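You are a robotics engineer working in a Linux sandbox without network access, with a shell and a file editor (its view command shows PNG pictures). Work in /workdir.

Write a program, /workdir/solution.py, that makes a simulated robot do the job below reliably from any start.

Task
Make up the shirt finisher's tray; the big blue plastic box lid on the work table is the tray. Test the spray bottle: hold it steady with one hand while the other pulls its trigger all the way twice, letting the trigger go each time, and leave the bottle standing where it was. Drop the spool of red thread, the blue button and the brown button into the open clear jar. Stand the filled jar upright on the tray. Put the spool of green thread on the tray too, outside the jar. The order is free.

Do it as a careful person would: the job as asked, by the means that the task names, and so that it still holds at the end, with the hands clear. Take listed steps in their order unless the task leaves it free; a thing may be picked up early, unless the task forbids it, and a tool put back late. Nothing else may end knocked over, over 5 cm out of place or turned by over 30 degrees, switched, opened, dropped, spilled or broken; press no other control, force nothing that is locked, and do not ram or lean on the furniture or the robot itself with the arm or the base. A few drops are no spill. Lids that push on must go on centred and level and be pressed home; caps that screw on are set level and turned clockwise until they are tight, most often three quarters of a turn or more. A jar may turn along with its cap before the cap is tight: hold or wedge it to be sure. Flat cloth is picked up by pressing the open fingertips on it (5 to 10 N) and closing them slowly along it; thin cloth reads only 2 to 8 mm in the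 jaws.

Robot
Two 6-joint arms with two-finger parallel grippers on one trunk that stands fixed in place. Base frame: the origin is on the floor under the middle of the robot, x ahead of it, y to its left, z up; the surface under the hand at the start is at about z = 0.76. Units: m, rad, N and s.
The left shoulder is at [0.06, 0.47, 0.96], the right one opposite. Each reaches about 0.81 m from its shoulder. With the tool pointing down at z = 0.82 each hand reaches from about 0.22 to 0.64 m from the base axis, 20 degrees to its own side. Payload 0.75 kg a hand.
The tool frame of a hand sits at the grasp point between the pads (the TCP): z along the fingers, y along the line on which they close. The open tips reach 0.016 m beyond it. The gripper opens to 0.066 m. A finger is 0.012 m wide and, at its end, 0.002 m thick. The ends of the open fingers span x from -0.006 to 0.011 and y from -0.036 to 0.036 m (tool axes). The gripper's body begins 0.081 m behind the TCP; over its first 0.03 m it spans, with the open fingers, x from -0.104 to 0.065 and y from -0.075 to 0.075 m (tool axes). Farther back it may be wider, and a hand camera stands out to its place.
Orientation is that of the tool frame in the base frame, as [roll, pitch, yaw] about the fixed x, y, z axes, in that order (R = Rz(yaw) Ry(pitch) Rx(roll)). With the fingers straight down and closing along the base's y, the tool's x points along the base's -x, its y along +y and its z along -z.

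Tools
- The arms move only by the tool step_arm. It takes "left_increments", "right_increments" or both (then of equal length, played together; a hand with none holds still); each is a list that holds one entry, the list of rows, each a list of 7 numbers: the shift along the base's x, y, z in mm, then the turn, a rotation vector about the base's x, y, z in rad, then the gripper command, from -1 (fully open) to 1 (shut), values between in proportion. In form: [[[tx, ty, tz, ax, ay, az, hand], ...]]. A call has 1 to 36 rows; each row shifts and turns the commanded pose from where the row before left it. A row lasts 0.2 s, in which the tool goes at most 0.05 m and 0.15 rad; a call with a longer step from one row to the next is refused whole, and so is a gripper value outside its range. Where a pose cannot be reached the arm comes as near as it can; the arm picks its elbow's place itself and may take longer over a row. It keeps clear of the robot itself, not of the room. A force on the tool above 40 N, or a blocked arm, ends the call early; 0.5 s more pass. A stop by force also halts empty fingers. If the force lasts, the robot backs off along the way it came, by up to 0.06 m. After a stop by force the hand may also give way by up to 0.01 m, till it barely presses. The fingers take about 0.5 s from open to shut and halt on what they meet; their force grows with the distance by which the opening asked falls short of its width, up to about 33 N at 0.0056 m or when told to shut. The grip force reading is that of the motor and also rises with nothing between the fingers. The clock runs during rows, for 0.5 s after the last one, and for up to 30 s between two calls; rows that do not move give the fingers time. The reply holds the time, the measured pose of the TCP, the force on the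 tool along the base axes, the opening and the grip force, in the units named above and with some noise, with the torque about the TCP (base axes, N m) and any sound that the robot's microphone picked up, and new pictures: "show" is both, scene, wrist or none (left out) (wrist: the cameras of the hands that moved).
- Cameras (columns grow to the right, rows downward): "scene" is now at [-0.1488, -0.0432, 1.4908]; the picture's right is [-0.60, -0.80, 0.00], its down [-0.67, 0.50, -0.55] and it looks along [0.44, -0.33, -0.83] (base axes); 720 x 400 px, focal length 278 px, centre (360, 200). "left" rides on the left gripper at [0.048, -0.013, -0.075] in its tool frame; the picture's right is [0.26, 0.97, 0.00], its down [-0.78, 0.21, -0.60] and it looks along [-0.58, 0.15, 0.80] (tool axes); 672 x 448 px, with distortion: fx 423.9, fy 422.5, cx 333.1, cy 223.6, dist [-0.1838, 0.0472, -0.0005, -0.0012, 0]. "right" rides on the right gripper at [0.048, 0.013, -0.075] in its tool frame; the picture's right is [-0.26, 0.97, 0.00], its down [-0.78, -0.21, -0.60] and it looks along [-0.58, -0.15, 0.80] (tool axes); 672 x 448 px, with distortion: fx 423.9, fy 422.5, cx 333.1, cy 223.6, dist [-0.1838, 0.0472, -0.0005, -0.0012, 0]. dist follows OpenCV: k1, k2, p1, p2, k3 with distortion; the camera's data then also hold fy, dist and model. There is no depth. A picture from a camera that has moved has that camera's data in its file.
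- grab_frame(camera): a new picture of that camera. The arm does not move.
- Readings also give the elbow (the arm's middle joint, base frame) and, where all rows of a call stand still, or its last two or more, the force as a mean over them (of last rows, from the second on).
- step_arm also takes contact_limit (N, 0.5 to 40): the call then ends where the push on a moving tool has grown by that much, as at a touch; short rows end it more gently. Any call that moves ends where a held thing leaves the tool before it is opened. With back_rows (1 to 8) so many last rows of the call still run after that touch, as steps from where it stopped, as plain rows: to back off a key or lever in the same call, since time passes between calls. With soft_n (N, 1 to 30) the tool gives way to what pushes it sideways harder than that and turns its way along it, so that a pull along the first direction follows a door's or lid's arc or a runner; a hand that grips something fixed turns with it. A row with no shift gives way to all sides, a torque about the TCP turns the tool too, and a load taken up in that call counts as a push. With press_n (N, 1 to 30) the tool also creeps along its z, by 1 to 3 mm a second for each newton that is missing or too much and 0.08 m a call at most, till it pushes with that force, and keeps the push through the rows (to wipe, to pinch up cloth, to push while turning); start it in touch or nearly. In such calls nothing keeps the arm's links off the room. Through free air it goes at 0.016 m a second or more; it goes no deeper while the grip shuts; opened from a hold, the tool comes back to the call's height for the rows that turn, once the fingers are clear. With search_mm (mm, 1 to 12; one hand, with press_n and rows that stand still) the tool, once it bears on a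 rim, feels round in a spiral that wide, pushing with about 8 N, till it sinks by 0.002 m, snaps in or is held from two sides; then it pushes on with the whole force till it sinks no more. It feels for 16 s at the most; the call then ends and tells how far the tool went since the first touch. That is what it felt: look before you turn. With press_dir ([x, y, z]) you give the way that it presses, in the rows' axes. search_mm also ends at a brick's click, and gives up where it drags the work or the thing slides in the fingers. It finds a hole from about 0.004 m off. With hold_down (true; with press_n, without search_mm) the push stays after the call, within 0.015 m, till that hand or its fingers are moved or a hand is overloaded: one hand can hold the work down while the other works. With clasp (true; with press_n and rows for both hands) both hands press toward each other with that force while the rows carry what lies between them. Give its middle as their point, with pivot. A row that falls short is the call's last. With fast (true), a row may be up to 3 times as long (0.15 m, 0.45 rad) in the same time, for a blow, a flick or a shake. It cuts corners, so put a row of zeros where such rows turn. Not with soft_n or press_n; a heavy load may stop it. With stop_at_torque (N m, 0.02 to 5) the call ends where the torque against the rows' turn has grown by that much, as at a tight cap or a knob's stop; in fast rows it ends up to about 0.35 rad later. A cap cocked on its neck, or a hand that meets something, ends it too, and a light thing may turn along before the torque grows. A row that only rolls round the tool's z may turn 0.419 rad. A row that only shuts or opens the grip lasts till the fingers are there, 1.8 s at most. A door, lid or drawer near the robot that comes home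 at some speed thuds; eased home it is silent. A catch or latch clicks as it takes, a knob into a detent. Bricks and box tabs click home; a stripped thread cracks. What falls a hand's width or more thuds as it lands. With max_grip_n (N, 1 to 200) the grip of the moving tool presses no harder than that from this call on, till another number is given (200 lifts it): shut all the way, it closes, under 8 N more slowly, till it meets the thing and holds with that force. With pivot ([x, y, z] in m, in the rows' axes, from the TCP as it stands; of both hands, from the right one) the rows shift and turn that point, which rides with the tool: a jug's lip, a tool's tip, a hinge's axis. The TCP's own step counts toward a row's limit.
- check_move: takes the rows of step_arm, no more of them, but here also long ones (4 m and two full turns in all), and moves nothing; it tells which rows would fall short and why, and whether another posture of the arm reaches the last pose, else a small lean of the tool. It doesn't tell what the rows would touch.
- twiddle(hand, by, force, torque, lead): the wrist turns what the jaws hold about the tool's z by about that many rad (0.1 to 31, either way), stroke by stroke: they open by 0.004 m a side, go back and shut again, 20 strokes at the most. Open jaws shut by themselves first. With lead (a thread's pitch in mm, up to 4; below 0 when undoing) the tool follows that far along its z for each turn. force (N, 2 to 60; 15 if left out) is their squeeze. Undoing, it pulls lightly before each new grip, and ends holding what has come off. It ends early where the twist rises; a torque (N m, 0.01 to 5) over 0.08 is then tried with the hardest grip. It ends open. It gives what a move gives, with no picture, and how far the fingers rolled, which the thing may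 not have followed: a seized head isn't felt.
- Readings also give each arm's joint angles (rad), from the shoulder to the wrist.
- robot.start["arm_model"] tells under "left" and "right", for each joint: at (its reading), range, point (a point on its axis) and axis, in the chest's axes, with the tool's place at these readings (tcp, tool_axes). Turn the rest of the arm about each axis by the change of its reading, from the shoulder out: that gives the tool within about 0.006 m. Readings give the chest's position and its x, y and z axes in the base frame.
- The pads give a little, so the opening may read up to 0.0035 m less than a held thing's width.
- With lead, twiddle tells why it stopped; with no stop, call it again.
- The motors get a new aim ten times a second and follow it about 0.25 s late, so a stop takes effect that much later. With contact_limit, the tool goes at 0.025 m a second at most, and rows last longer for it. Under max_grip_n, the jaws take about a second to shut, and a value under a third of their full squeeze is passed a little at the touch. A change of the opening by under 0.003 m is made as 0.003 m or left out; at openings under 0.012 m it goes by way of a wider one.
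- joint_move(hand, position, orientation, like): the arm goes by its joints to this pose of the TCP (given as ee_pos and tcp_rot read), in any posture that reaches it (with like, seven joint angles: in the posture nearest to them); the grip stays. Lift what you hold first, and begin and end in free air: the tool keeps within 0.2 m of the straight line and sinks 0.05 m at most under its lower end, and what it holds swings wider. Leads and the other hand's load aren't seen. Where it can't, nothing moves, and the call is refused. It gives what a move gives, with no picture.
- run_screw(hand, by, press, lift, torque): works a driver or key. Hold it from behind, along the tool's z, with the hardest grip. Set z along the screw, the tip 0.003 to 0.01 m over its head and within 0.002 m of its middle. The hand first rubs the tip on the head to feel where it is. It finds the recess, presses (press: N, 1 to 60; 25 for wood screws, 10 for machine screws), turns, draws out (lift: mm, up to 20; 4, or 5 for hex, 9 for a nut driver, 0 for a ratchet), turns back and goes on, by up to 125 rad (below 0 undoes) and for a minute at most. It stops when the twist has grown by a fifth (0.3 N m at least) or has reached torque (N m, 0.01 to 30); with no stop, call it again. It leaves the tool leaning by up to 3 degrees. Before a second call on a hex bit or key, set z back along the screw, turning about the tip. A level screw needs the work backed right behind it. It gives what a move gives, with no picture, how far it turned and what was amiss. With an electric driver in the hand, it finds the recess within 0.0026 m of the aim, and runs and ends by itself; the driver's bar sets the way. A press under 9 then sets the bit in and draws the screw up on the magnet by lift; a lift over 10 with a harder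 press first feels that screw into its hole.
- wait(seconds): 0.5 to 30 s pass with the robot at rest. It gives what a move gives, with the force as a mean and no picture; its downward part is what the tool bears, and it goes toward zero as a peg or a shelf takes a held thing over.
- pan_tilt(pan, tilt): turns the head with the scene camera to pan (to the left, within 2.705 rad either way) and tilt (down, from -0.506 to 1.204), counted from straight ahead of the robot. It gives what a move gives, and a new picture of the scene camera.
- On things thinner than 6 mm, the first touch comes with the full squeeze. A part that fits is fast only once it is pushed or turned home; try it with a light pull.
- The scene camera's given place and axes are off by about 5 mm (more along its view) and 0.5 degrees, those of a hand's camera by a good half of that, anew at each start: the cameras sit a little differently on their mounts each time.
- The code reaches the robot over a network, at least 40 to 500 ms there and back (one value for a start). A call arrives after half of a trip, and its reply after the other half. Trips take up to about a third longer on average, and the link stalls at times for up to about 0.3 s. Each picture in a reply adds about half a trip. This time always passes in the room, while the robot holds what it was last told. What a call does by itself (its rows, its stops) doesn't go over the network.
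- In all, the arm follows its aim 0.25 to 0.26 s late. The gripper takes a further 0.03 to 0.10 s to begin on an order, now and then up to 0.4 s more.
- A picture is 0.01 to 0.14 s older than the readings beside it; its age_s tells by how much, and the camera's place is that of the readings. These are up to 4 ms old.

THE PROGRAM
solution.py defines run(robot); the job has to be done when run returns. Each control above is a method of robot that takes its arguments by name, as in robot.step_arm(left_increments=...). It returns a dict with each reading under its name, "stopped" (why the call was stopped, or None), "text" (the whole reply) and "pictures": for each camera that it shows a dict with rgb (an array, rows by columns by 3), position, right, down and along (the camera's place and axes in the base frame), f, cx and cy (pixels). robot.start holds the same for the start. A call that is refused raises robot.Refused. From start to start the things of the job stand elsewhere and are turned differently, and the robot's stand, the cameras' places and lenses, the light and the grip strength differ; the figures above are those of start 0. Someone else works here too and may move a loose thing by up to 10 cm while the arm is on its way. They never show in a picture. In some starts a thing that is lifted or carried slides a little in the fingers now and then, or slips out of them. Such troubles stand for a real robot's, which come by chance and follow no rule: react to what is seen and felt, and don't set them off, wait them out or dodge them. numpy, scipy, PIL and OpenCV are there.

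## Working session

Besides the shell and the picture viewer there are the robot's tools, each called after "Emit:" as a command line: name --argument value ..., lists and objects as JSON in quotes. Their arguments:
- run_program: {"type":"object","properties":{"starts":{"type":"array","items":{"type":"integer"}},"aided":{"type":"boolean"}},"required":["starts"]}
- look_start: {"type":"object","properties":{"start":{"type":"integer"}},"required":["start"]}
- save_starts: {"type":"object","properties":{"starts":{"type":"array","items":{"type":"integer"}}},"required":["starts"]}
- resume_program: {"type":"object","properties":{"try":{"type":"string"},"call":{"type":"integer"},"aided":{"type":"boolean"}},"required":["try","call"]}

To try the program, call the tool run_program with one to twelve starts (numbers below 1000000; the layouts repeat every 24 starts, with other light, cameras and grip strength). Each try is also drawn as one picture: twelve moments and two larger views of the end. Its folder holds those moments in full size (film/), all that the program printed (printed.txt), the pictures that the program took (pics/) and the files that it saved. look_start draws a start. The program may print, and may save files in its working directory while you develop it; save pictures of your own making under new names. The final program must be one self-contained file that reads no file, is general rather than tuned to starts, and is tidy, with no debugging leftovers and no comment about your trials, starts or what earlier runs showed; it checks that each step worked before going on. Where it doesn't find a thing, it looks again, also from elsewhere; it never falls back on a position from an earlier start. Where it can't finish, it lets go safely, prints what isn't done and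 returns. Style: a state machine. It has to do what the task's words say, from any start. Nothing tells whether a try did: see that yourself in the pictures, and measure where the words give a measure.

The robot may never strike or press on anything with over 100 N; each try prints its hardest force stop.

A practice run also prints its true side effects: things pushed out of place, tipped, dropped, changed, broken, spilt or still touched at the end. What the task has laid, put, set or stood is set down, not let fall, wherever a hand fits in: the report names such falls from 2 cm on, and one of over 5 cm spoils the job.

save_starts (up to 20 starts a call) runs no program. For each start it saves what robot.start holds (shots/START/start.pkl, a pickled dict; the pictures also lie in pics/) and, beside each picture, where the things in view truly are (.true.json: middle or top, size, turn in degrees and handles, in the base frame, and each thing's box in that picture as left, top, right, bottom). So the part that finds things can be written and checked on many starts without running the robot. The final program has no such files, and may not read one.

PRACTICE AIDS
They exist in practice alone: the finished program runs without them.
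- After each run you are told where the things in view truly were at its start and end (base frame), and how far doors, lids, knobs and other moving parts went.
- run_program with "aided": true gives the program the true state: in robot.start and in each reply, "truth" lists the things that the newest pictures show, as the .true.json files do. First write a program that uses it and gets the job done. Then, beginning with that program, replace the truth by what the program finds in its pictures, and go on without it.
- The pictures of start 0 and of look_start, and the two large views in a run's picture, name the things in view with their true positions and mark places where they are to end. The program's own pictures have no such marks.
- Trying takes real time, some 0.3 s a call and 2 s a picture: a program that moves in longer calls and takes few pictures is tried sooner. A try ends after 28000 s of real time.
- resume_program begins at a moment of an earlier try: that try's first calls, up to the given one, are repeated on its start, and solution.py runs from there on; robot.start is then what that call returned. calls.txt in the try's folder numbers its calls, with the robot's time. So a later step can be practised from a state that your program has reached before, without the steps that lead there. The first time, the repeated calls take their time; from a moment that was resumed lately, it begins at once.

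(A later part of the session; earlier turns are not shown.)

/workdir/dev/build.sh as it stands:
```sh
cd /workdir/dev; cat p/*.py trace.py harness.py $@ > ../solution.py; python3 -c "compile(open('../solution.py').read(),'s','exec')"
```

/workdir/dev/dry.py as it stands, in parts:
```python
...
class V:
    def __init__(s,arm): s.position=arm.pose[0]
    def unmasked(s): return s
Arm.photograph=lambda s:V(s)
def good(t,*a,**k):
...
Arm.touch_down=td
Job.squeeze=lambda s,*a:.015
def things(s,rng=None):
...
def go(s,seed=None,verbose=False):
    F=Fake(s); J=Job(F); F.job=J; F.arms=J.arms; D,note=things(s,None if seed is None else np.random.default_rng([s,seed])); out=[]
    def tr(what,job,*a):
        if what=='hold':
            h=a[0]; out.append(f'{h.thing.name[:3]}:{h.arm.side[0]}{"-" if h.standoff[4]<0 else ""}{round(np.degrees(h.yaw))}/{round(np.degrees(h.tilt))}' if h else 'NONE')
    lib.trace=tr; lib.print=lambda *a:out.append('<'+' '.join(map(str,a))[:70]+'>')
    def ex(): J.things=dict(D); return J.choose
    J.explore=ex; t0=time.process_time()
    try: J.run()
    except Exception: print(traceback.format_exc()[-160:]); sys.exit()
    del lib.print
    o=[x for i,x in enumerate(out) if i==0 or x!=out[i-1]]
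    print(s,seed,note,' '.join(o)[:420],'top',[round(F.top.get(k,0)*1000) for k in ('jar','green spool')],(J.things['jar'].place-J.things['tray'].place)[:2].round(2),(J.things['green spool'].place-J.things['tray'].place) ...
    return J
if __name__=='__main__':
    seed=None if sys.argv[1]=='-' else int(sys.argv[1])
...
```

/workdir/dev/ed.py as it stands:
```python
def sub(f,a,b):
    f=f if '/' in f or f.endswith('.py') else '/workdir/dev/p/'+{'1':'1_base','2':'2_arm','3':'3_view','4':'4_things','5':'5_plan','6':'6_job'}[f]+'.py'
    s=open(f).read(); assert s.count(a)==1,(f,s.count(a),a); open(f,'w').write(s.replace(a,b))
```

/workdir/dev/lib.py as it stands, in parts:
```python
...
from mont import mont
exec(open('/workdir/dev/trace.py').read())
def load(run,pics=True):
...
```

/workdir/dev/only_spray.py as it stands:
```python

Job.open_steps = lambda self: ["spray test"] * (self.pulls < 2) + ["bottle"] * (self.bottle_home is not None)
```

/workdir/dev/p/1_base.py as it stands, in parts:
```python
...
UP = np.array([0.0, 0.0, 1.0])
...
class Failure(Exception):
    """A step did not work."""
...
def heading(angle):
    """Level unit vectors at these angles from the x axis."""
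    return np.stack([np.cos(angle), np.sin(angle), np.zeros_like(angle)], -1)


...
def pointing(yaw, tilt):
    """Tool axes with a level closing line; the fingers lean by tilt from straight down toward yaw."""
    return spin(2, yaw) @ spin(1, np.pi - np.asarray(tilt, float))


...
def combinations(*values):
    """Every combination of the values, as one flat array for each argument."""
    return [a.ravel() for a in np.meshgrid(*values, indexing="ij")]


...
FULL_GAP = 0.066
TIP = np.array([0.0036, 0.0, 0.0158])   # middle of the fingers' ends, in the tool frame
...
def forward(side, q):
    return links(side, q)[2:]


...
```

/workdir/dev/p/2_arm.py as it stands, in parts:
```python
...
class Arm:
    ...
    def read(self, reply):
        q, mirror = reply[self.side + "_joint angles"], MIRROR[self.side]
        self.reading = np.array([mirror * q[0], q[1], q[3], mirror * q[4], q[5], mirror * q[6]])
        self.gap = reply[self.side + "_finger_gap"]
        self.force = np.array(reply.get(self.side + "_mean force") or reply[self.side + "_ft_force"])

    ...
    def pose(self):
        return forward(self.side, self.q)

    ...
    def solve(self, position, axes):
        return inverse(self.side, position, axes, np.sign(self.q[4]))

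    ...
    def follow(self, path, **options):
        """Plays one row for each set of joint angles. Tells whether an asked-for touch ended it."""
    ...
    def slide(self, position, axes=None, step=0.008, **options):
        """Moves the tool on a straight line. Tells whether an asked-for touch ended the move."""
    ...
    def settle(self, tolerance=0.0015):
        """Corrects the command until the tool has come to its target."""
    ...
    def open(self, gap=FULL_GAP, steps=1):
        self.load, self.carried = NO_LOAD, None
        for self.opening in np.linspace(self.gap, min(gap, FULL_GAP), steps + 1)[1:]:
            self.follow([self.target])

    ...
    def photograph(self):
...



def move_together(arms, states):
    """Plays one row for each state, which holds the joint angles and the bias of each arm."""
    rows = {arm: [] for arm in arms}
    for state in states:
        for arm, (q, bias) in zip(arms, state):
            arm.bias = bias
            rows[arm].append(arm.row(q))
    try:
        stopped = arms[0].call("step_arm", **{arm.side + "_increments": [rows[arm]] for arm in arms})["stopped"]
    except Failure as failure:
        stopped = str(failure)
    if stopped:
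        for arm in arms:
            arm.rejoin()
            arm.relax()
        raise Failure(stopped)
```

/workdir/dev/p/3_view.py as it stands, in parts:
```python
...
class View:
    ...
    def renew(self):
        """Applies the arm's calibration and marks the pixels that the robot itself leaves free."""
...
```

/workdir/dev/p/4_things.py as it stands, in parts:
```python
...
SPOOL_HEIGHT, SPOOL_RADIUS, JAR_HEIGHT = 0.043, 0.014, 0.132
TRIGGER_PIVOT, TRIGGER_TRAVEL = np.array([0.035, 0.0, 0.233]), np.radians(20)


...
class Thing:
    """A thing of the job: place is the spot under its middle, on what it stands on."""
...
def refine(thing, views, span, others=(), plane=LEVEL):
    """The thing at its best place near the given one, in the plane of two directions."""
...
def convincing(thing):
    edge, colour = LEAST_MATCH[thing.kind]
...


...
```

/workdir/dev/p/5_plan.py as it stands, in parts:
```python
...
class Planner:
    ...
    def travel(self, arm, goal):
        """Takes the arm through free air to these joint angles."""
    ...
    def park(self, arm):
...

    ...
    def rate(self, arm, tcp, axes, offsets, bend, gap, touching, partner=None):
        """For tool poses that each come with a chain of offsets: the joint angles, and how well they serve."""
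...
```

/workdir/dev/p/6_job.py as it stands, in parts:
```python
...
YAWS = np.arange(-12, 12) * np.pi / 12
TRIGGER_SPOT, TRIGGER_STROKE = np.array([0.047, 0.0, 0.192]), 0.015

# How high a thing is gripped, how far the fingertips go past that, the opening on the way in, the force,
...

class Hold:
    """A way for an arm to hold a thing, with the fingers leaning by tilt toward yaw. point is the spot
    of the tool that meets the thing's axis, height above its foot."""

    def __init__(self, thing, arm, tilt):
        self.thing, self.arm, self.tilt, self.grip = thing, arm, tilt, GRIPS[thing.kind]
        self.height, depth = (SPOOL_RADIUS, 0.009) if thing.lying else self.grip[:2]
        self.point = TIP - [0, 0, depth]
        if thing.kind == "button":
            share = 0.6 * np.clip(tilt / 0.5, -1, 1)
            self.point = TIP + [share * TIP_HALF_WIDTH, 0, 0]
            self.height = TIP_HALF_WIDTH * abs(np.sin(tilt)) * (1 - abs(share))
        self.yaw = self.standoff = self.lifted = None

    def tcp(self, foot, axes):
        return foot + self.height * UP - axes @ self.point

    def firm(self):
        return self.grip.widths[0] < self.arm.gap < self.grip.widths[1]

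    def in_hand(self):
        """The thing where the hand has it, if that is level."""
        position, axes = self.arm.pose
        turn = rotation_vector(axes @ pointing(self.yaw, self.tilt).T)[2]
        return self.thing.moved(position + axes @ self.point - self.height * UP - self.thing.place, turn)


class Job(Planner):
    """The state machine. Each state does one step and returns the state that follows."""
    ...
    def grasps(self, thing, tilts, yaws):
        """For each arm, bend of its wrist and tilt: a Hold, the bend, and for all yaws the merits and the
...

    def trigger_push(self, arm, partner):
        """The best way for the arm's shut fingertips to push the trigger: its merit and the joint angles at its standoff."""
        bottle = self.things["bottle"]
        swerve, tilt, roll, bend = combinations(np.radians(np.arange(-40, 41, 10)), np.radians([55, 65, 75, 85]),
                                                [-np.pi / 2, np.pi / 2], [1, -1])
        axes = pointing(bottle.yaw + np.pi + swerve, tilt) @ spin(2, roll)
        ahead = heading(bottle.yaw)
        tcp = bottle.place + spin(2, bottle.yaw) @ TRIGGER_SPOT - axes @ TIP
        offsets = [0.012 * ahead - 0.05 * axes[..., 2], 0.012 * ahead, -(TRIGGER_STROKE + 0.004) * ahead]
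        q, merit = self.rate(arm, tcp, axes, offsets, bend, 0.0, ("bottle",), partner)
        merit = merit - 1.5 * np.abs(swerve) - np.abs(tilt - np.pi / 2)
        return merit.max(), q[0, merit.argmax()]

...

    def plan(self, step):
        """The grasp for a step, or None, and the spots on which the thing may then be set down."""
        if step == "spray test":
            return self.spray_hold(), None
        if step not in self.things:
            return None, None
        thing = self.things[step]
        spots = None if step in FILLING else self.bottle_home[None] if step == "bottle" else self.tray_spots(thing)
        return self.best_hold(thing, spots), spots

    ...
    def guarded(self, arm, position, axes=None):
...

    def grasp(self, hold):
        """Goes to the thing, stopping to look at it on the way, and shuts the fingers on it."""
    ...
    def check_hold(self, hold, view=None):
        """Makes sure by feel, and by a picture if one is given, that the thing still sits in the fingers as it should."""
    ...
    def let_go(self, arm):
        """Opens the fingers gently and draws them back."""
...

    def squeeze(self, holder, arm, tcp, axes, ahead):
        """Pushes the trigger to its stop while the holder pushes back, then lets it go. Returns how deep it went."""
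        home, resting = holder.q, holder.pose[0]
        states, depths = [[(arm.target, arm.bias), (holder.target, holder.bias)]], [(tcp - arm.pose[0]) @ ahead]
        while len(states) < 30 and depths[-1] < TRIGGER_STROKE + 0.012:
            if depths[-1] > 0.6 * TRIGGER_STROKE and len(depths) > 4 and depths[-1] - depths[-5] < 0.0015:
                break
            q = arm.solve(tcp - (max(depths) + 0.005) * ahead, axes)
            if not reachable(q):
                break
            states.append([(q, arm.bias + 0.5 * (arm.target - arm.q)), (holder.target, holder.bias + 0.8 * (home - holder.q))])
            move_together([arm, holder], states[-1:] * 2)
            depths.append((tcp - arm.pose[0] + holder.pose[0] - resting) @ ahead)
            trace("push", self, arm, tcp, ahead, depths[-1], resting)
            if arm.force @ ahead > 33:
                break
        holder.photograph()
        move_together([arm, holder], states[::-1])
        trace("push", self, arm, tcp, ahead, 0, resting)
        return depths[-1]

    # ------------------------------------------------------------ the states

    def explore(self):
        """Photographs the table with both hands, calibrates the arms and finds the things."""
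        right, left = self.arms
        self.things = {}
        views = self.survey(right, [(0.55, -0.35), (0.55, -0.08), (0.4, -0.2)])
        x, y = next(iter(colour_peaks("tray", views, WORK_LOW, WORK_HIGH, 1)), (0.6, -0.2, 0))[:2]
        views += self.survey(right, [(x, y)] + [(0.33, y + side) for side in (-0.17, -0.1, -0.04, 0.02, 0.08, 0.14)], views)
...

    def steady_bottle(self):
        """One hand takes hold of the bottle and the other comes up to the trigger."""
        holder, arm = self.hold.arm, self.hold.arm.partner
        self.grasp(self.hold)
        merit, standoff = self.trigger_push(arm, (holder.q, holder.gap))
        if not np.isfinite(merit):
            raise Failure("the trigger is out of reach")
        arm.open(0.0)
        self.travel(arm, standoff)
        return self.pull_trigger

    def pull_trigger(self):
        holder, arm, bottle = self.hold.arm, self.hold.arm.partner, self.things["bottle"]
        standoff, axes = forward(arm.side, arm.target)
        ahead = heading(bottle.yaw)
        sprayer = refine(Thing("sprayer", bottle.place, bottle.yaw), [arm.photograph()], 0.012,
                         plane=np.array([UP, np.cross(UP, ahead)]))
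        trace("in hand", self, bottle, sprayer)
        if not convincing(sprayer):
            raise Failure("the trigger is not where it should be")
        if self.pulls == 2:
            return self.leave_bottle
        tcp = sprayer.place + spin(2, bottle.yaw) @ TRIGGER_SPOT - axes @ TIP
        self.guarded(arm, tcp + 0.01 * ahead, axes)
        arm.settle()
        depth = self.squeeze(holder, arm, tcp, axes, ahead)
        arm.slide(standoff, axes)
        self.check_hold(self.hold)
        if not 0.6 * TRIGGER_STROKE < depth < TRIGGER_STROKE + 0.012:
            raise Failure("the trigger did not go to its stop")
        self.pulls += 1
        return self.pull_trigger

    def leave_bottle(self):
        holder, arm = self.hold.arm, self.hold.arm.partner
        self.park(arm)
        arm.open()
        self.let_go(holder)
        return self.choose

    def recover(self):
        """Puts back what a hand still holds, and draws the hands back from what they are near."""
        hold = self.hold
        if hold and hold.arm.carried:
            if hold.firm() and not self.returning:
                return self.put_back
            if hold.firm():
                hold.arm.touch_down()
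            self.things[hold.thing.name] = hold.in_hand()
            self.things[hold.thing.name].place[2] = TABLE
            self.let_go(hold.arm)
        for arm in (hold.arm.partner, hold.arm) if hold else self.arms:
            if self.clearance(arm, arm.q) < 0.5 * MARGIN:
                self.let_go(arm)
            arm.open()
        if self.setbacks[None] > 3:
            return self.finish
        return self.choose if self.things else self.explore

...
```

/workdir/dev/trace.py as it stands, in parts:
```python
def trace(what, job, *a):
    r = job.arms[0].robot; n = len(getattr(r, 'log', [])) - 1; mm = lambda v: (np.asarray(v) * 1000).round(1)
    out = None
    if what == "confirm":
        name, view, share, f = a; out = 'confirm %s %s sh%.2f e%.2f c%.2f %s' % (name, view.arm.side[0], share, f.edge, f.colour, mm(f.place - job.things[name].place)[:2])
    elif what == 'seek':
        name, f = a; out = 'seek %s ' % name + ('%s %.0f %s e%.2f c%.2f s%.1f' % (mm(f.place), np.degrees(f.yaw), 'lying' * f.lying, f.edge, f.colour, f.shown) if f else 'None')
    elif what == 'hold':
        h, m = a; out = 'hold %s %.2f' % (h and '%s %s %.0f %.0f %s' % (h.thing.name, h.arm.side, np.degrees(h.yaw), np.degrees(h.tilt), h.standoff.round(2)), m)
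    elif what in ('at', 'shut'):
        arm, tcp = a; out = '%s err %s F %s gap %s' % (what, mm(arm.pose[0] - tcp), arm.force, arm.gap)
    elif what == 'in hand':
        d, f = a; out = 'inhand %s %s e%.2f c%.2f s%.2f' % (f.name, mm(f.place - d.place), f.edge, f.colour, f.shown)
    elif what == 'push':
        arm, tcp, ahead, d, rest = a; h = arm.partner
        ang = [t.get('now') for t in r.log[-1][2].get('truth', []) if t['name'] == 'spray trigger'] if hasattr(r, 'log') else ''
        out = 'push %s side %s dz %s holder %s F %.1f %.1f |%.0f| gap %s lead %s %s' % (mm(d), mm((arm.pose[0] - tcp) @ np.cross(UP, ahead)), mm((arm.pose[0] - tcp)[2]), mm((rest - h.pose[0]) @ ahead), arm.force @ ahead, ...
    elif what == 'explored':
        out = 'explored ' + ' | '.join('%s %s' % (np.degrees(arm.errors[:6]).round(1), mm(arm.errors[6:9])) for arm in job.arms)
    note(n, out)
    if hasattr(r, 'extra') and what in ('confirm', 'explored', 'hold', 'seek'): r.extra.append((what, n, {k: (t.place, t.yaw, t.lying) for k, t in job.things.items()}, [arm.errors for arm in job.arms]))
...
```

```bash
cd /workdir/dev; cp -r p p_push; python3 - <<'E'
from ed import sub
import re
s=open('p/2_arm.py').read(); s=s[:s.index('\n\n\ndef move_together')].rstrip('\n')+'\n\n'; open('p/2_arm.py','w').write(s)
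sub('4',"TRIGGER_PIVOT, TRIGGER_TRAVEL = np.array([0.035, 0.0, 0.233]), np.radians(20)\n","")
sub('6',"TRIGGER_SPOT, TRIGGER_STROKE = np.array([0.047, 0.0, 0.192]), 0.015\n",
'''# The trigger is squeezed against the collar behind it: the height of the fingers, the collar's radius,
# and the openings that show the trigger to be at its stop.
PINCH_HEIGHT, COLLAR_RADIUS, PULLED_GAPS = 0.198, 0.018, (0.042, 0.0505)
PINCH_STOPS = (0.09, 0.04)
''')
s=open('p/6_job.py').read()
a=s.index('    def trigger_push('); b=s.index('    def plan(self, step)')
s=s[:a]+'''    def pinch(self, arm, partner):
        """The best way for the arm to come at the trigger from one side: its merit and the joint angles at its standoff."""
        bottle = self.things["bottle"]
        side, skew, tilt, bend = combinations([-1, 1], np.radians([10, 20, 30]), np.radians([70, 80, 90, -70, -80, -90]), [1, -1])
        axes = pointing(bottle.yaw + side * np.sign(tilt) * (np.pi / 2 + skew) + np.pi * 0, tilt)
        axes = pointing(bottle.yaw + side * (np.pi / 2 + skew) + np.pi * (tilt < 0), tilt)
        offsets = [-distance * axes[..., 2] for distance in (*PINCH_STOPS, 0)]
        q, merit = self.rate(arm, pinch_tcp(bottle, axes, FULL_GAP), axes, offsets, bend, FULL_GAP, ("bottle",), partner)
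        merit = merit - 1.5 * np.abs(skew - np.radians(18)) - np.abs(np.abs(tilt) - np.pi / 2)
        return merit.max(), q[0, merit.argmax()]

    def spray_hold(self):
        """The best grasp of the bottle's shoulder that leaves the trigger to the other hand, or None."""
        bottle = self.things["bottle"]
        best, best_merit = None, -np.inf
        for hold, _, merit, standoffs, postures in self.grasps(bottle, np.radians([65, 75, 85, -65, -75, -85]), YAWS):
            merit += 0.15 * self.setbacks[self.step] * self.random.normal(size=len(merit)) - abs(abs(hold.tilt) - np.pi / 2)
            for k in np.flatnonzero(np.isfinite(merit)):
                total = merit[k] + self.pinch(hold.arm.partner, (postures[k], FULL_GAP))[0]
                if total > best_merit:
                    best, best_merit = hold, total
                    hold.yaw, hold.standoff = YAWS[k], standoffs[k]
        trace("hold", self, best, best_merit)
        return best

'''+s[b:]
s=s.replace("        axes = pointing(bottle.yaw + side * np.sign(tilt) * (np.pi / 2 + skew) + np.pi * 0, tilt)\n","")
a=s.index('    def squeeze('); b=s.index('    # ------------------------------------------------------------ the states')
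s=s[:a]+'''    def squeeze(self, arm, sprayer, axes):
        """Shuts the fingers on trigger and collar and opens them again, keeping the one at the collar in its place.
        Returns the smallest opening."""
        def step(opening, gap, rows=1):
            arm.opening = opening
            arm.follow([arm.solve(pinch_tcp(sprayer, axes, gap), axes)] * rows, max_grip_n=200)
            trace("pinch", self, arm, pinch_tcp(sprayer, axes, arm.gap))

        for opening in np.arange(FULL_GAP - 0.004, PULLED_GAPS[0] - 0.001, -0.004):
            step(opening, max(arm.gap - 0.003, PULLED_GAPS[1]))
        step(0.03, PULLED_GAPS[1], 3)
        arm.photograph()
        least = arm.gap
        for opening in np.linspace(least, FULL_GAP, 4)[1:]:
            step(opening, opening)
        return least

'''+s[b:]
a=s.index('    def steady_bottle('); b=s.index('    def recover(')
s=s[:a]+'''    def steady_bottle(self):
        """One hand takes hold of the bottle and the other comes up beside the trigger."""
        holder, arm = self.hold.arm, self.hold.arm.partner
        self.grasp(self.hold)
        merit, standoff = self.pinch(arm, (holder.q, holder.gap))
        if not np.isfinite(merit):
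            raise Failure("the trigger is out of reach")
        self.travel(arm, standoff)
        return self.pull_trigger

    def pull_trigger(self):
        """The free hand goes round trigger and collar, squeezes them, opens and draws back."""
        arm, bottle = self.hold.arm.partner, self.things["bottle"]
        standoff, axes = forward(arm.side, arm.target)
        sprayer = Thing("sprayer", bottle.place, bottle.yaw)
        for distance in PINCH_STOPS[1:] + (0.0,):
            view = arm.photograph()
            view.other_arm = None
            view.renew()
            found = refine(sprayer, [view], 0.008, plane=np.array([UP, axes[:, 1]]))
            trace("in hand", self, bottle, found)
            if not convincing(found):
                raise Failure("the trigger is not where it should be")
            sprayer = found
            tcp = pinch_tcp(sprayer, axes, FULL_GAP - 0.003)
            if np.linalg.norm(np.cross(tcp - arm.pose[0], axes[:, 2])) > 0.002:
                arm.slide(tcp + axes[:, 2] * ((arm.pose[0] - tcp) @ axes[:, 2]), axes)
                arm.settle()
            self.guarded(arm, tcp - distance * axes[:, 2], axes)
            arm.settle()
            trace("at", self, arm, tcp - distance * axes[:, 2])
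        arm.photograph()
        gap = self.squeeze(arm, sprayer, axes)
        arm.photograph()
        arm.slide(standoff, axes)
        self.check_hold(self.hold)
        if not PULLED_GAPS[0] < gap < PULLED_GAPS[1]:
            raise Failure(f"the trigger did not go to its stop (opening {gap:.3f} m)")
        self.pulls += 1
        return self.pull_trigger if self.pulls < 2 else self.leave_bottle

    def leave_bottle(self):
        self.park(self.hold.arm.partner)
        self.let_go(self.hold.arm)
        return self.choose

'''+s[b:]
s=s.replace('''class Hold:
''','''def pinch_tcp(bottle, axes, gap):
    """Where a hand that is open by gap has one pad at the back of the collar and the other before the trigger."""
    ahead = axes[..., 1] * np.sign(axes[..., 1] @ heading(bottle.yaw))[..., None]
    return bottle.place + PINCH_HEIGHT * UP + (gap / 2 - COLLAR_RADIUS) * ahead - axes @ (TIP - [0, 0, 0.008])


class Hold:
''')
open('p/6_job.py','w').write(s)
s=open('trace.py').read()
a=s.index("    elif what == 'push':"); b=s.index("    elif what == 'explored'")
s=s[:a]+'''    elif what == 'pinch':
        arm, tcp = a; h = arm.partner; T = {t['name']: t for t in r.log[-1][2].get('truth', [])} if hasattr(r, 'log') else {}
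        b = T.get('spray bottle', {})
        out = 'pinch open %s gap %s err(tool) %s F %s G %s hF %s hgap %s | ang %s b %s %s %s' % (mm(arm.opening), mm(arm.gap), mm((arm.pose[0] - tcp) @ arm.pose[1]), (arm.force @ arm.pose[1]).round(), r.log[-1][2][arm.side + '_grasp_force'] if T else '', h.force.round(), mm(h.gap), T.get('spray trigger', {}).get('now'), b.get('centre'), b.get('yaw'), b.get('tilt'))
'''+s[b:]
open('trace.py','w').write(s)
s=open('dry.py').read()
s=s.replace("Job.squeeze=lambda s,*a:.015","Job.squeeze=lambda s,*a:.048").replace("    def unmasked(s): return s","    def unmasked(s): return s\n    def renew(s): pass")
s=s.replace("    lib.trace=tr;","    def pt():\n        a=J.hold.arm.partner; z=forward(a.side,a.target)[1]; out.append(f'[pinch {a.side[0]} {np.degrees(np.arctan2(z[1,2],z[0,2])):.0f} el{np.degrees(np.arcsin(z[2,2])):.0f} cam{z[2,0]:+.0f} {a.q.round(1)}]'); return Job.pull_trigger(J)\n    J.pull_trigger=pt\n    lib.trace=tr;")
s=s.replace("if __name__","if os.environ.get('SPRAY'): exec(open('/workdir/dev/only_spray.py').read())\nif __name__")
open('dry.py','w').write(s)
E
grep -n "def pointing" -A3 p/1_base.py; export OMP_NUM_THREADS=1; SPRAY=1 python3 dry.py - 0 1 2 11 19 | cut -c1-330
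```

```text
56:def pointing(yaw, tilt):
57-    """Tool axes with a level closing line; the fingers lean by tilt from straight down toward yaw."""
58-    return spin(2, yaw) @ spin(1, np.pi - np.asarray(tilt, float))
59-
0 None  bot:r-60/-85 [pinch l -52 el0 cam-1 [-1.2  0.5  2.  -0.3 -0.9  0.2]] [pinch l -52 el-0 cam-1 [-1.2  0.5  2.  -0.3 -0.9  0.2]] <The job is done.> top [0, 0] [-0.26 -0.04] [-0.26  0.16] t86 cpu1
1 None  bot:r120/85 [pinch l -52 el-0 cam-1 [-1.1  0.4  2.1 -0.2 -1.   0.1]] [pinch l -52 el0 cam-1 [-1.1  0.4  2.1 -0.2 -1.   0.1]] <The job is done.> top [0, 0] [-0.21 -0.1 ] [-0.36  0.02] t86 cpu1
2 None  bot:l--60/85 [pinch r 108 el-10 cam-1 [ 0.3  0.5  1.7  1.4  1.5 -2.2]] <The job is done.> top [0, 0] [-0.22 -0.06] [-0.31  0.1 ] t91 cpu1
11 None  bot:l-90/75 [pinch r 98 el-10 cam-1 [ 0.2  0.5  1.7  1.4  1.4 -2.2]] <The job is done.> top [0, 0] [-0.21 -0.06] [-0.27  0.16] t108 cpu1
19 None  NONE bot:r120/85 bot:r-60/-85 bot:l-90/75 bot:r120/-70 bot:r-60/-85 [pinch l -52 el0 cam-1 [-1.2  0.7  1.5 -0.5 -0.7  0.4]] bot:r120/70 <The job is done.> top [0, 0] [-0.21 -0.12] [-0.28  0.03] t170 cpu2
```

```bash
cd /workdir; sh dev/build.sh only_spray.py
```

```text
(no output)
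```

Emit:
run_program --starts '[0,2,4,19]' --aided true

```text
start 0: the program ran to its end; ended at 793 s after 322 calls; force stops 0; side effects: none; picture: runs/013_start0/film.png
truly, at the start (base frame, m): spray bottle middle [0.41, -0.11, 0.86], turned -180.0 degrees; spray trigger middle [0.375, -0.129, 0.967], turned to -0.0 degrees (shut 0.0, open 20.0); thread spool middle [0.31, -0.149, 0.781], turned -165.0 degrees; pin jar middle [0.337, -0.226, 0.826], turned -86.0 degrees; button middle [0.262, -0.234, 0.762], turned -87.0 degrees; button middle [0.365, -0.313, 0.762], turned -10.0 degrees; box lid middle [0.6, -0.19, 0.772], turned -90.0 degrees; thread spool middle [0.341, -0.027, 0.781], turned 89.0 degrees; iron heat dial middle [0.307, 0.457, 0.853], turned to 0.0 degrees (shut 0.0, open 270.0); iron middle [0.3, 0.455, 0.867], turned -166.0 degrees; spray head middle [0.398, -0.114, 0.892], turned 180.0 degrees; folded white shirt middle [0.417, 0.24, 0.795], its own corners (two of the hem, then the upper outer ends) [[0.584, 0.267, 0.792], [0.581, 0.212, 0.793], [0.52, 0.257, 0.791], [0.516, 0.214, 0.796]], the middle of its top edge [0.606, 0.237, 0.789], 26% lying open; hang tag middle [0.516, 0.254, 0.803], its own corners [[0.55, 0.219, 0.8], [0.528, 0.301, 0.8], [0.483, 0.289, 0.803], [0.505, 0.207, 0.803]], 100% lying open; stiff black shirt middle [0.458, 0.26, 0.779], turned -87.0 degrees; tag string middle [0.541, 0.197, 0.802]
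truly, at the end (base frame, m): spray bottle middle [0.405, -0.094, 0.86], turned -163.0 degrees; spray trigger middle [0.377, -0.122, 0.967], turned to -0.0 degrees (shut 0.0, open 20.0); thread spool middle [0.31, -0.149, 0.781], turned -165.0 degrees; pin jar middle [0.337, -0.226, 0.826], turned -86.0 degrees; button middle [0.262, -0.234, 0.762], turned -87.0 degrees; box lid middle [0.6, -0.19, 0.772], turned -90.0 degrees; thread spool middle [0.341, -0.027, 0.781], turned 89.0 degrees; iron heat dial middle [0.307, 0.457, 0.853], turned to 0.0 degrees (shut 0.0, open 270.0); iron middle [0.3, 0.455, 0.867], turned -166.0 degrees; spray head middle [0.396, -0.101, 0.892], turned -163.0 degrees; folded white shirt middle [0.417, 0.24, 0.795], its own corners (two of the hem, then the upper outer ends) [[0.584, 0.267, 0.792], [0.581, 0.212, 0.793], [0.52, 0.257, 0.791], [0.516, 0.214, 0.796]], the middle of its top edge [0.606, 0.237, 0.789], 26% lying open
truly, parts that move: spray trigger turns from 0 (shut) to 20 (open) degrees: -0 at the start, -0 to 8.7 on the way, -0 at the end; iron heat dial turns from 0 (shut) to 270 (open) degrees: 0 at the start, 0 to 0 on the way, 0 at the end
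spray test: the right hand touched something on its way
spray test: the right hand touched something on its way
spray test: the right arm stopped in row 1 (right hand): the held thing left the tool; the commanded pose is n
spray test: the right arm stopped in row 1 (right hand): the held thing left the tool; the commanded pose is n
spray test: the right arm stopped in row 1 (right hand): the held thing left the tool; the commanded pose is n
spray test: the right arm stopped in row 1 (right hand): the held thing left the tool; the commanded pose is n
spray test: the right arm stopped in row 1 (right hand): the held thing left the tool; the commanded pose is n
Not done: spray test
cpu 48

start 2: the program ran to its end; ended at 804 s after 338 calls; force stops 0; side effects: none; picture: runs/013_start2/film.png
truly, at the start (base frame, m): spray bottle middle [0.41, -0.06, 0.86], turned 180.0 degrees; spray trigger middle [0.375, -0.079, 0.967], turned to -0.0 degrees (shut 0.0, open 20.0); thread spool middle [0.322, -0.096, 0.781], turned 85.0 degrees; pin jar middle [0.377, -0.197, 0.826], turned -59.0 degrees; button middle [0.331, -0.316, 0.762], turned -34.0 degrees; button middle [0.284, -0.324, 0.762], turned -12.0 degrees; box lid middle [0.6, -0.14, 0.772], turned -90.0 degrees; thread spool middle [0.289, -0.041, 0.781], turned 84.0 degrees; iron heat dial middle [0.307, 0.507, 0.853], turned to 0.0 degrees (shut 0.0, open 270.0); iron middle [0.3, 0.505, 0.867], turned -166.0 degrees; spray head middle [0.398, -0.064, 0.892], turned 180.0 degrees; folded white shirt middle [0.417, 0.289, 0.795], its own corners (two of the hem, then the upper outer ends) [[0.585, 0.317, 0.792], [0.581, 0.262, 0.793], [0.52, 0.307, 0.791], [0.516, 0.264, 0.796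]], the middle of its top edge [0.607, 0.287, 0.789], 26% lying open; hang tag middle [0.516, 0.304, 0.803], its own corners [[0.55, 0.269, 0.8], [0.528, 0.351, 0.8], [0.483, 0.339, 0.803], [0.505, 0.257, 0.803]], 100% lying open; stiff black shirt middle [0.458, 0.31, 0.779], turned -87.0 degrees; stiff black shirt middle [0.445, 0.278, 0.766], turned -89.0 degrees
truly, at the end (base frame, m): spray bottle middle [0.382, -0.026, 0.86], turned -175.0 degrees; spray trigger middle [0.348, -0.048, 0.967], turned to -0.0 degrees (shut 0.0, open 20.0); thread spool middle [0.322, -0.096, 0.781], turned 85.0 degrees; pin jar middle [0.377, -0.197, 0.826], turned -59.0 degrees; button middle [0.284, -0.324, 0.762], turned -12.0 degrees; box lid middle [0.6, -0.14, 0.772], turned -90.0 degrees; thread spool middle [0.289, -0.041, 0.781], turned 84.0 degrees; iron heat dial middle [0.307, 0.507, 0.853], turned to 0.0 degrees (shut 0.0, open 270.0); iron middle [0.3, 0.505, 0.867], turned -166.0 degrees; folded white shirt middle [0.417, 0.289, 0.795], its own corners (two of the hem, then the upper outer ends) [[0.585, 0.317, 0.792], [0.581, 0.262, 0.793], [0.52, 0.307, 0.791], [0.516, 0.264, 0.796]], the middle of its top edge [0.607, 0.287, 0.789], 26% lying open; stiff black shirt middle [0.458, 0.31, 0.779], turned -87.0 degrees; hang tag middle [0.516, 0.304, 0.803], its own corners [[0.55, 0.269, 0.8], [0.528, 0.351, 0.8], [0.483, 0.339, 0.803], [0.505, 0.257, 0.803]], 100% lying open; stiff black shirt middle [0.445, 0.278, 0.766], turned -89.0 degrees
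truly, parts that move: spray trigger turns from 0 (shut) to 20 (open) degrees: -0 at the start, -0 to 19.3 on the way, -0 at the end; iron heat dial turns from 0 (shut) to 270 (open) degrees: 0 at the start, 0 to 0 on the way, 0 at the end
spray test: the right arm stopped in row 1 (right hand): the held thing left the tool; the commanded pose is n
spray test: the right arm stopped in row 1 (right hand): the held thing left the tool; the commanded pose is n
spray test: the right arm stopped in row 1 (right hand): the held thing left the tool; the commanded pose is n
spray test: the right arm stopped in row 1 (right hand): the held thing left the tool; the commanded pose is n
spray test: the trigger did not go to its stop (opening 0.051 m)
spray test: the right arm stopped in row 1 (right hand): the held thing left the tool; the commanded pose is n
spray test: it is no longer where it was
Not done: spray test
cpu 47

start 4: the program ran to its end; ended at 931 s after 392 calls; force stops 1, the hardest at 40 N; side effects: none; picture: runs/013_start4/film.png
truly, at the start (base frame, m): spray bottle middle [0.41, -0.06, 0.86], turned 180.0 degrees; spray trigger middle [0.375, -0.079, 0.967], turned to -0.0 degrees (shut 0.0, open 20.0); thread spool middle [0.32, -0.089, 0.781], turned -151.0 degrees; pin jar middle [0.411, -0.178, 0.826], turned -141.0 degrees; button middle [0.281, -0.22, 0.762], turned -70.0 degrees; button middle [0.355, -0.301, 0.762], turned -34.0 degrees; box lid middle [0.617, -0.213, 0.772], turned -89.0 degrees; thread spool middle [0.257, -0.11, 0.781], turned 122.0 degrees; iron heat dial middle [0.307, 0.507, 0.853], turned to 0.0 degrees (shut 0.0, open 270.0); iron middle [0.3, 0.505, 0.867], turned -166.0 degrees;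 spray head middle [0.398, -0.064, 0.892], turned 180.0 degrees; folded white shirt middle [0.417, 0.289, 0.795], its own corners (two of the hem, then the upper outer ends) [[0.585, 0.317, 0.792], [0.581, 0.262, 0.793], [0.52, 0.307, 0.791], [0.516, 0.264, 0.796]], the middle of its top edge [0.607, 0.287, 0.789], 26% lying open; hang tag middle [0.516, 0.304, 0.803], its own corners [[0.55, 0.269, 0.8], [0.528, 0.351, 0.8], [0.483, 0.339, 0.803], [0.505, 0.257, 0.803]], 100% lying open; stiff black shirt middle [0.458, 0.31, 0.779], turned -87.0 degrees
truly, at the end (base frame, m): spray bottle middle [0.407, -0.041, 0.86], turned 156.0 degrees; spray trigger middle [0.367, -0.044, 0.967], turned to -0.0 degrees (shut 0.0, open 20.0); thread spool middle [0.32, -0.089, 0.781], turned -151.0 degrees; pin jar middle [0.411, -0.178, 0.826], turned -141.0 degrees; button middle [0.281, -0.22, 0.762], turned -70.0 degrees; button middle [0.355, -0.301, 0.762], turned -34.0 degrees; box lid middle [0.617, -0.213, 0.772], turned -89.0 degrees; thread spool middle [0.257, -0.11, 0.781], turned 122.0 degrees; iron heat dial middle [0.307, 0.507, 0.853], turned to 0.0 degrees (shut 0.0, open 270.0); iron middle [0.3, 0.505, 0.867], turned -166.0 degrees; folded white shirt middle [0.417, 0.289, 0.795], its own corners (two of the hem, then the upper outer ends) [[0.585, 0.317, 0.792], [0.581, 0.262, 0.793], [0.52, 0.307, 0.791], [0.516, 0.264, 0.796]], the middle of its top edge [0.607, 0.287, 0.789], 26% lying open; stiff black shirt middle [0.458, 0.31, 0.779], turned -87.0 degrees; hang tag middle [0.516, 0.304, 0.803], its own corners [[0.55, 0.269, 0.8], [0.528, 0.351, 0.8], [0.483, 0.339, 0.803], [0.505, 0.257, 0.803]], 100% lying open
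truly, parts that move: spray trigger turns from 0 (shut) to 20 (open) degrees: -0 at the start, -0 to 16.5 on the way, -0 at the end; iron heat dial turns from 0 (shut) to 270 (open) degrees: 0 at the start, 0 to 0 on the way, 0 at the end
looking: not found: bottle
spray test: the trigger did not go to its stop (opening 0.052 m)
spray test: the left hand touched something on its way
spray test: the trigger did not go to its stop (opening 0.052 m)
spray test: the trigger did not go to its stop (opening 0.052 m)
spray test: the right arm stopped in row 1 (right hand): the held thing left the tool; the commanded pose is n
spray test: the right arm stopped in row 7 (right hand): the force on the tool passed its limit at 40 N (the r
spray test: it is no longer where it was
Not done: spray test
cpu 54

start 19: the program ran to its end; ended at 514 s after 217 calls; force stops 0; side effects: none; picture: runs/013_start19/film.png
truly, at the start (base frame, m): spray bottle middle [0.41, -0.26, 0.86], turned -180.0 degrees; spray trigger middle [0.375, -0.279, 0.967], turned to -0.0 degrees (shut 0.0, open 20.0); thread spool middle [0.304, -0.409, 0.781], turned -119.0 degrees; pin jar middle [0.393, -0.465, 0.826], turned -132.0 degrees; button middle [0.309, -0.523, 0.762], turned 59.0 degrees; button middle [0.313, -0.468, 0.762], turned 8.0 degrees; box lid middle [0.6, -0.34, 0.772], turned -90.0 degrees; thread spool middle [0.319, -0.312, 0.781], turned 84.0 degrees; spray head middle [0.398, -0.264, 0.892], turned 180.0 degrees; iron heat dial middle [0.307, 0.307, 0.853], turned to 0.0 degrees (shut 0.0, open 270.0); iron middle [0.3, 0.305, 0.867], turned -166.0 degrees
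truly, at the end (base frame, m): spray bottle middle [0.412, -0.257, 0.86], turned 158.0 degrees; spray trigger middle [0.373, -0.261, 0.967], turned to -0.0 degrees (shut 0.0, open 20.0); thread spool middle [0.304, -0.409, 0.781], turned -119.0 degrees; pin jar middle [0.393, -0.465, 0.826], turned -132.0 degrees; button middle [0.309, -0.523, 0.762], turned 59.0 degrees; button middle [0.313, -0.468, 0.762], turned 8.0 degrees; box lid middle [0.6, -0.34, 0.772], turned -90.0 degrees; thread spool middle [0.319, -0.312, 0.781], turned 84.0 degrees; spray head middle [0.4, -0.257, 0.892], turned 158.0 degrees; iron heat dial middle [0.307, 0.307, 0.853], turned to 0.0 degrees (shut 0.0, open 270.0); iron middle [0.3, 0.305, 0.867], turned -166.0 degrees
truly, parts that move: spray trigger turns from 0 (shut) to 20 (open) degrees: -0 at the start, -0 to -0 on the way, -0 at the end; iron heat dial turns from 0 (shut) to 270 (open) degrees: 0 at the start, 0 to 0 on the way, 0 at the end
spray test: the right hand touched something on its way
spray test: the right arm stopped in row 4 (right hand): the held thing left the tool; the commanded pose is n
bottle: the right hand touched something on its way
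bottle: the right hand touched something on its way
bottle: the right hand touched something on its way
spray test: it is no longer where it was
Not done: spray test
cpu 49
```

```bash
cd /workdir; for s in 0 2; do echo == $s; grep -v "confirm [rgjt]\|confirm b[lr]" runs/013_start$s/notes.txt | cut -c1-190 | head -48; done
```

```text
== 0
47 seek tray [ 599.4 -196.9  760. ] -1  e1.74 c0.34 s6.7
47 seek bottle [ 411.3 -114.   760. ] 208  e1.24 c0.62 s9.0
47 seek jar [ 336.1 -228.7  760. ] 0  e1.44 c0.00 s10.3
47 seek red spool [ 310.4 -152.   760. ] 0  e1.82 c0.48 s12.2
47 seek green spool [343.1 -30.9 760. ] 0  e1.80 c0.58 s12.6
47 seek blue button [ 261.3 -235.6  760. ] 0  e2.24 c0.56 s11.3
47 seek brown button [ 362.9 -316.4  760. ] 0  e2.26 c0.48 s8.0
47 explored [-1.6 -0.1  0.   2.2  1.6  0.9] [ 6.2 -2.6 -6.1] | [ 0.1  0.1 -0.1 -2.  -2.1 -2. ] [ 2.  -1.3  0.2]
51 confirm bottle r sh0.93 e1.76 c0.61 [ 0.2 -2.7]
53 hold bottle right 120 85 [ 0.11  0.87  1.25  1.27  1.87 -2.18] 3.32
57 confirm bottle r sh0.52 e1.73 c0.45 [2.2 1.1]
58 STOPPED stopped in row 5 (right hand): the force on the tool changed by as much as was asked; the commanded pose now lies on the row's line, as far along as the tool got
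>> spray test: the right hand touched something on its way
63 confirm bottle r sh1.00 e1.61 c0.63 [-3.1  0.8]
65 hold bottle right -60 -85 [0.11 0.88 1.25 1.27 1.87 0.95] 3.63
69 confirm bottle r sh0.31 e1.61 c0.76 [1.3 0.8]
70 STOPPED stopped in row 5 (right hand): the force on the tool changed by as much as was asked; the commanded pose now lies on the row's line, as far along as the tool got
>> spray test: the right hand touched something on its way
75 confirm bottle r sh0.81 e1.58 c0.70 [ 0.  -1.8]
77 hold bottle left -90 75 [-0.63  0.5   1.72  1.39 -0.91 -0.94] 3.74
83 confirm bottle l sh0.71 e1.57 c0.80 [2.9 0.2]
85 confirm bottle l sh0.73 e1.62 c0.74 [0.1 0. ]
87 confirm bottle l sh0.68 e1.46 c0.75 [0.1 0. ]
89 at err [ 0.6 -1.1  1.1] F [-6.   8.5  4.3] gap 0.066
90 shut err [-0.8 -1.8  0.8] F [-9.73 10.51  3.95] gap 0.0554
94 inhand sprayer [-1.3 -0.2 -4.4] e1.05 c0.50 s1.00
102 at err [0.2 0.5 1.9] F [-2.8  0.4 -4.1] gap 0.066
103 inhand sprayer [-1.5 -0.2 -5.8] e0.86 c0.48 s0.96
108 at err [-0.1  0.5 -0.8] F [-3.4 -4.1 -2.3] gap 0.066
110 STOPPED stopped in row 1 (right hand): the held thing left the tool; the commanded pose is now the measured one
>> spray test: the right arm stopped in row 1 (right hand): the held thing left the tool; the commanded pose is now the measured one
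130 confirm bottle r sh1.00 e0.81 c0.56 [-9.4  9.6]
132 confirm bottle r sh1.00 e0.85 c0.40 [-7.5  7.9]
132 seek bottle [ 401.3 -104.   760. ] 218  e1.70 c0.45 s1.9
132 hold bottle left -90 75 [-0.62  0.46  1.79  1.38 -0.93 -0.91] 3.62
138 confirm bottle l sh0.72 e1.59 c0.75 [3.6 0.2]
140 confirm bottle l sh0.73 e1.64 c0.73 [0. 0.]
142 confirm bottle l sh0.69 e1.54 c0.67 [-0.4 -0. ]
146 at err [-0.4 -0.1  1. ] F [ 14.3 -16.   -6.4] gap 0.0642
147 shut err [-0.4  1.9  0.5] F [ 4.06 -6.2  -1.44] gap 0.057
150 inhand sprayer [-0.1 -0.  -3.9] e1.06 c0.52 s1.00
157 at err [-0.1  0.2 -0.1] F [-6.4 -0.9  4.9] gap 0.0649
158 inhand sprayer [-0.2 -0.1 -3.4] e0.95 c0.53 s0.96
164 at err [-0.6 -0.5  0.8] F [ 8.9  4.9 -7.9] gap 0.0649
166 STOPPED stopped in row 1 (right hand): the held thing left the tool; the commanded pose is now the measured one
>> spray test: the right arm stopped in row 1 (right hand): the held thing left the tool; the commanded pose is now the measured one
183 confirm bottle r sh1.00 e1.62 c0.46 [-2.5  6. ]
185 hold bottle left -60 85 [-1.01  0.4   2.21  0.05 -0.95 -0.02] 4.80
== 2
47 seek tray [ 601.1 -135.3  760. ] 0  e1.38 c0.53 s6.7
47 seek bottle [408.2 -55.9 760. ] 208  e1.26 c0.46 s9.2
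47 seek jar [ 375.4 -193.4  760. ] 0  e1.34 c0.00 s10.6
47 seek red spool [320.  -92.4 760. ] 0  e1.62 c0.27 s11.7
47 seek green spool [286.7 -37.7 760. ] 0  e1.66 c0.71 s11.4
47 seek blue button [ 330.1 -313.8  760. ] 0  e2.23 c0.48 s11.1
47 seek brown button [ 283. -322.  760.] 0  e2.23 c0.55 s9.6
47 explored [-0.8  0.1 -0.9  3.   1.7 -2.3] [-2.5  2.2  0.3] | [-1.2  0.4 -0.2  4.7  1.2  4.2] [-2.5  1.4  6.4]
50 confirm bottle l sh0.96 e1.62 c0.54 [1.4 0.2]
52 hold bottle left -105 75 [-0.44  0.63  1.48 -1.43  1.28  2.07] 3.15
55 confirm bottle l sh0.70 e1.60 c0.80 [-0.1  0. ]
57 confirm bottle l sh0.67 e1.66 c0.74 [-0.1  0. ]
59 confirm bottle l sh0.61 e1.67 c0.72 [0. 0.]
60 at err [-0.6 -0.1 -0.5] F [-14.9  13.4   3.5] gap 0.066
61 shut err [-0.4 -1.  -0.6] F [-12.59  10.64   3.68] gap 0.0578
65 inhand sprayer [-4.9 -0.7 -1. ] e1.41 c0.55 s0.93
73 at err [0.9 0.6 0.4] F [-6.5 -3.9  3.8] gap 0.066
74 inhand sprayer [-4.5 -0.7 -1. ] e1.09 c0.41 s0.96
75 at err [-0.2  0.1 -1.3] F [-12.1  -9.8   4. ] gap 0.066
77 STOPPED stopped in row 1 (right hand): the held thing left the tool; the commanded pose is now the measured one
>> spray test: the right arm stopped in row 1 (right hand): the held thing left the tool; the commanded pose is now the measured one
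95 confirm bottle r sh0.84 e1.83 c0.37 [-7.   1.1]
97 hold bottle left -105 75 [-0.45  0.61  1.52 -1.44  1.28  2.08] 3.31
103 confirm bottle l sh0.70 e1.62 c0.88 [ 4.9 -1. ]
108 confirm bottle l sh0.67 e1.63 c0.76 [-0.1  0. ]
110 confirm bottle l sh0.60 e1.39 c0.71 [ 0.1 -0. ]
111 at err [-0.7  0.1 -1.5] F [-15.7  13.7   4. ] gap 0.066
112 shut err [-0.7  0.1 -1.5] F [-13.4   12.2    4.37] gap 0.0578
116 inhand sprayer [-4.4 -0.6 -0.6] e1.22 c0.52 s0.94
118 at err [-0.8 -0.3 -0.5] F [-13.6  -8.2   3.1] gap 0.0646
119 inhand sprayer [-4.8 -0.6 -1.2] e1.09 c0.39 s0.96
120 at err [-0.6  0.7  0.1] F [-11.9  -9.1   3.9] gap 0.0646
122 pinch open 62.0 gap 62.8 err(tool) [0.6 0.2 1. ] F [-1. 17. -9.] G 4.1 hF [-13.  12.   5.] hgap 58.0 | ang -0.0 b [0.408, -0.058, 0.86] -179.0 0
123 STOPPED stopped in row 1 (right hand): the held thing left the tool; the commanded pose is now the measured one
>> spray test: the right arm stopped in row 1 (right hand): the held thing left the tool; the commanded pose is now the measured one
140 confirm bottle l sh0.69 e1.78 c0.68 [-5.1  4.2]
142 hold bottle left -105 75 [-0.44  0.61  1.53  1.7  -1.28 -1.05] 3.54
147 confirm bottle l sh0.69 e1.54 c0.75 [-0.2  0. ]
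150 confirm bottle l sh0.67 e1.62 c0.73 [ 0.1 -0. ]
152 confirm bottle l sh0.60 e1.44 c0.71 [ 0.4 -0.1]
153 at err [ 0.1 -0.3 -0.9] F [-13.4  12.6   3.8] gap 0.066
154 shut err [-0.1 -1.1 -1.3] F [-12.56  10.67   3.19] gap 0.0578
158 inhand sprayer [-2.3 -0.5 -1. ] e1.47 c0.54 s0.93
169 at err [0.7 0.7 0.5] F [-10.1  -5.9  -0.1] gap 0.0637
170 inhand sprayer [-2.4 -0.5 -0.9] e1.06 c0.41 s0.95
172 at err [1.2 0.6 0.3] F [-13.7  -8.    4.1] gap 0.0637
174 pinch open 62.0 gap 63.8 err(tool) [-0.4 -1.6  0.6] F [-3. 16. -5.] G 0.6 hF [-12.  11.   4.] hgap 57.5 | ang -0.0 b [0.406, -0.055, 0.86] -175.0 1
175 pinch open 58.0 gap 58.7 err(tool) [-0.8  0.3  0.7] F [-3.  9. -3.] G 10.3 hF [-12.   8.   4.] hgap 57.4 | ang 5.2 b [0.405, -0.055, 0.86] -174.0 1
```

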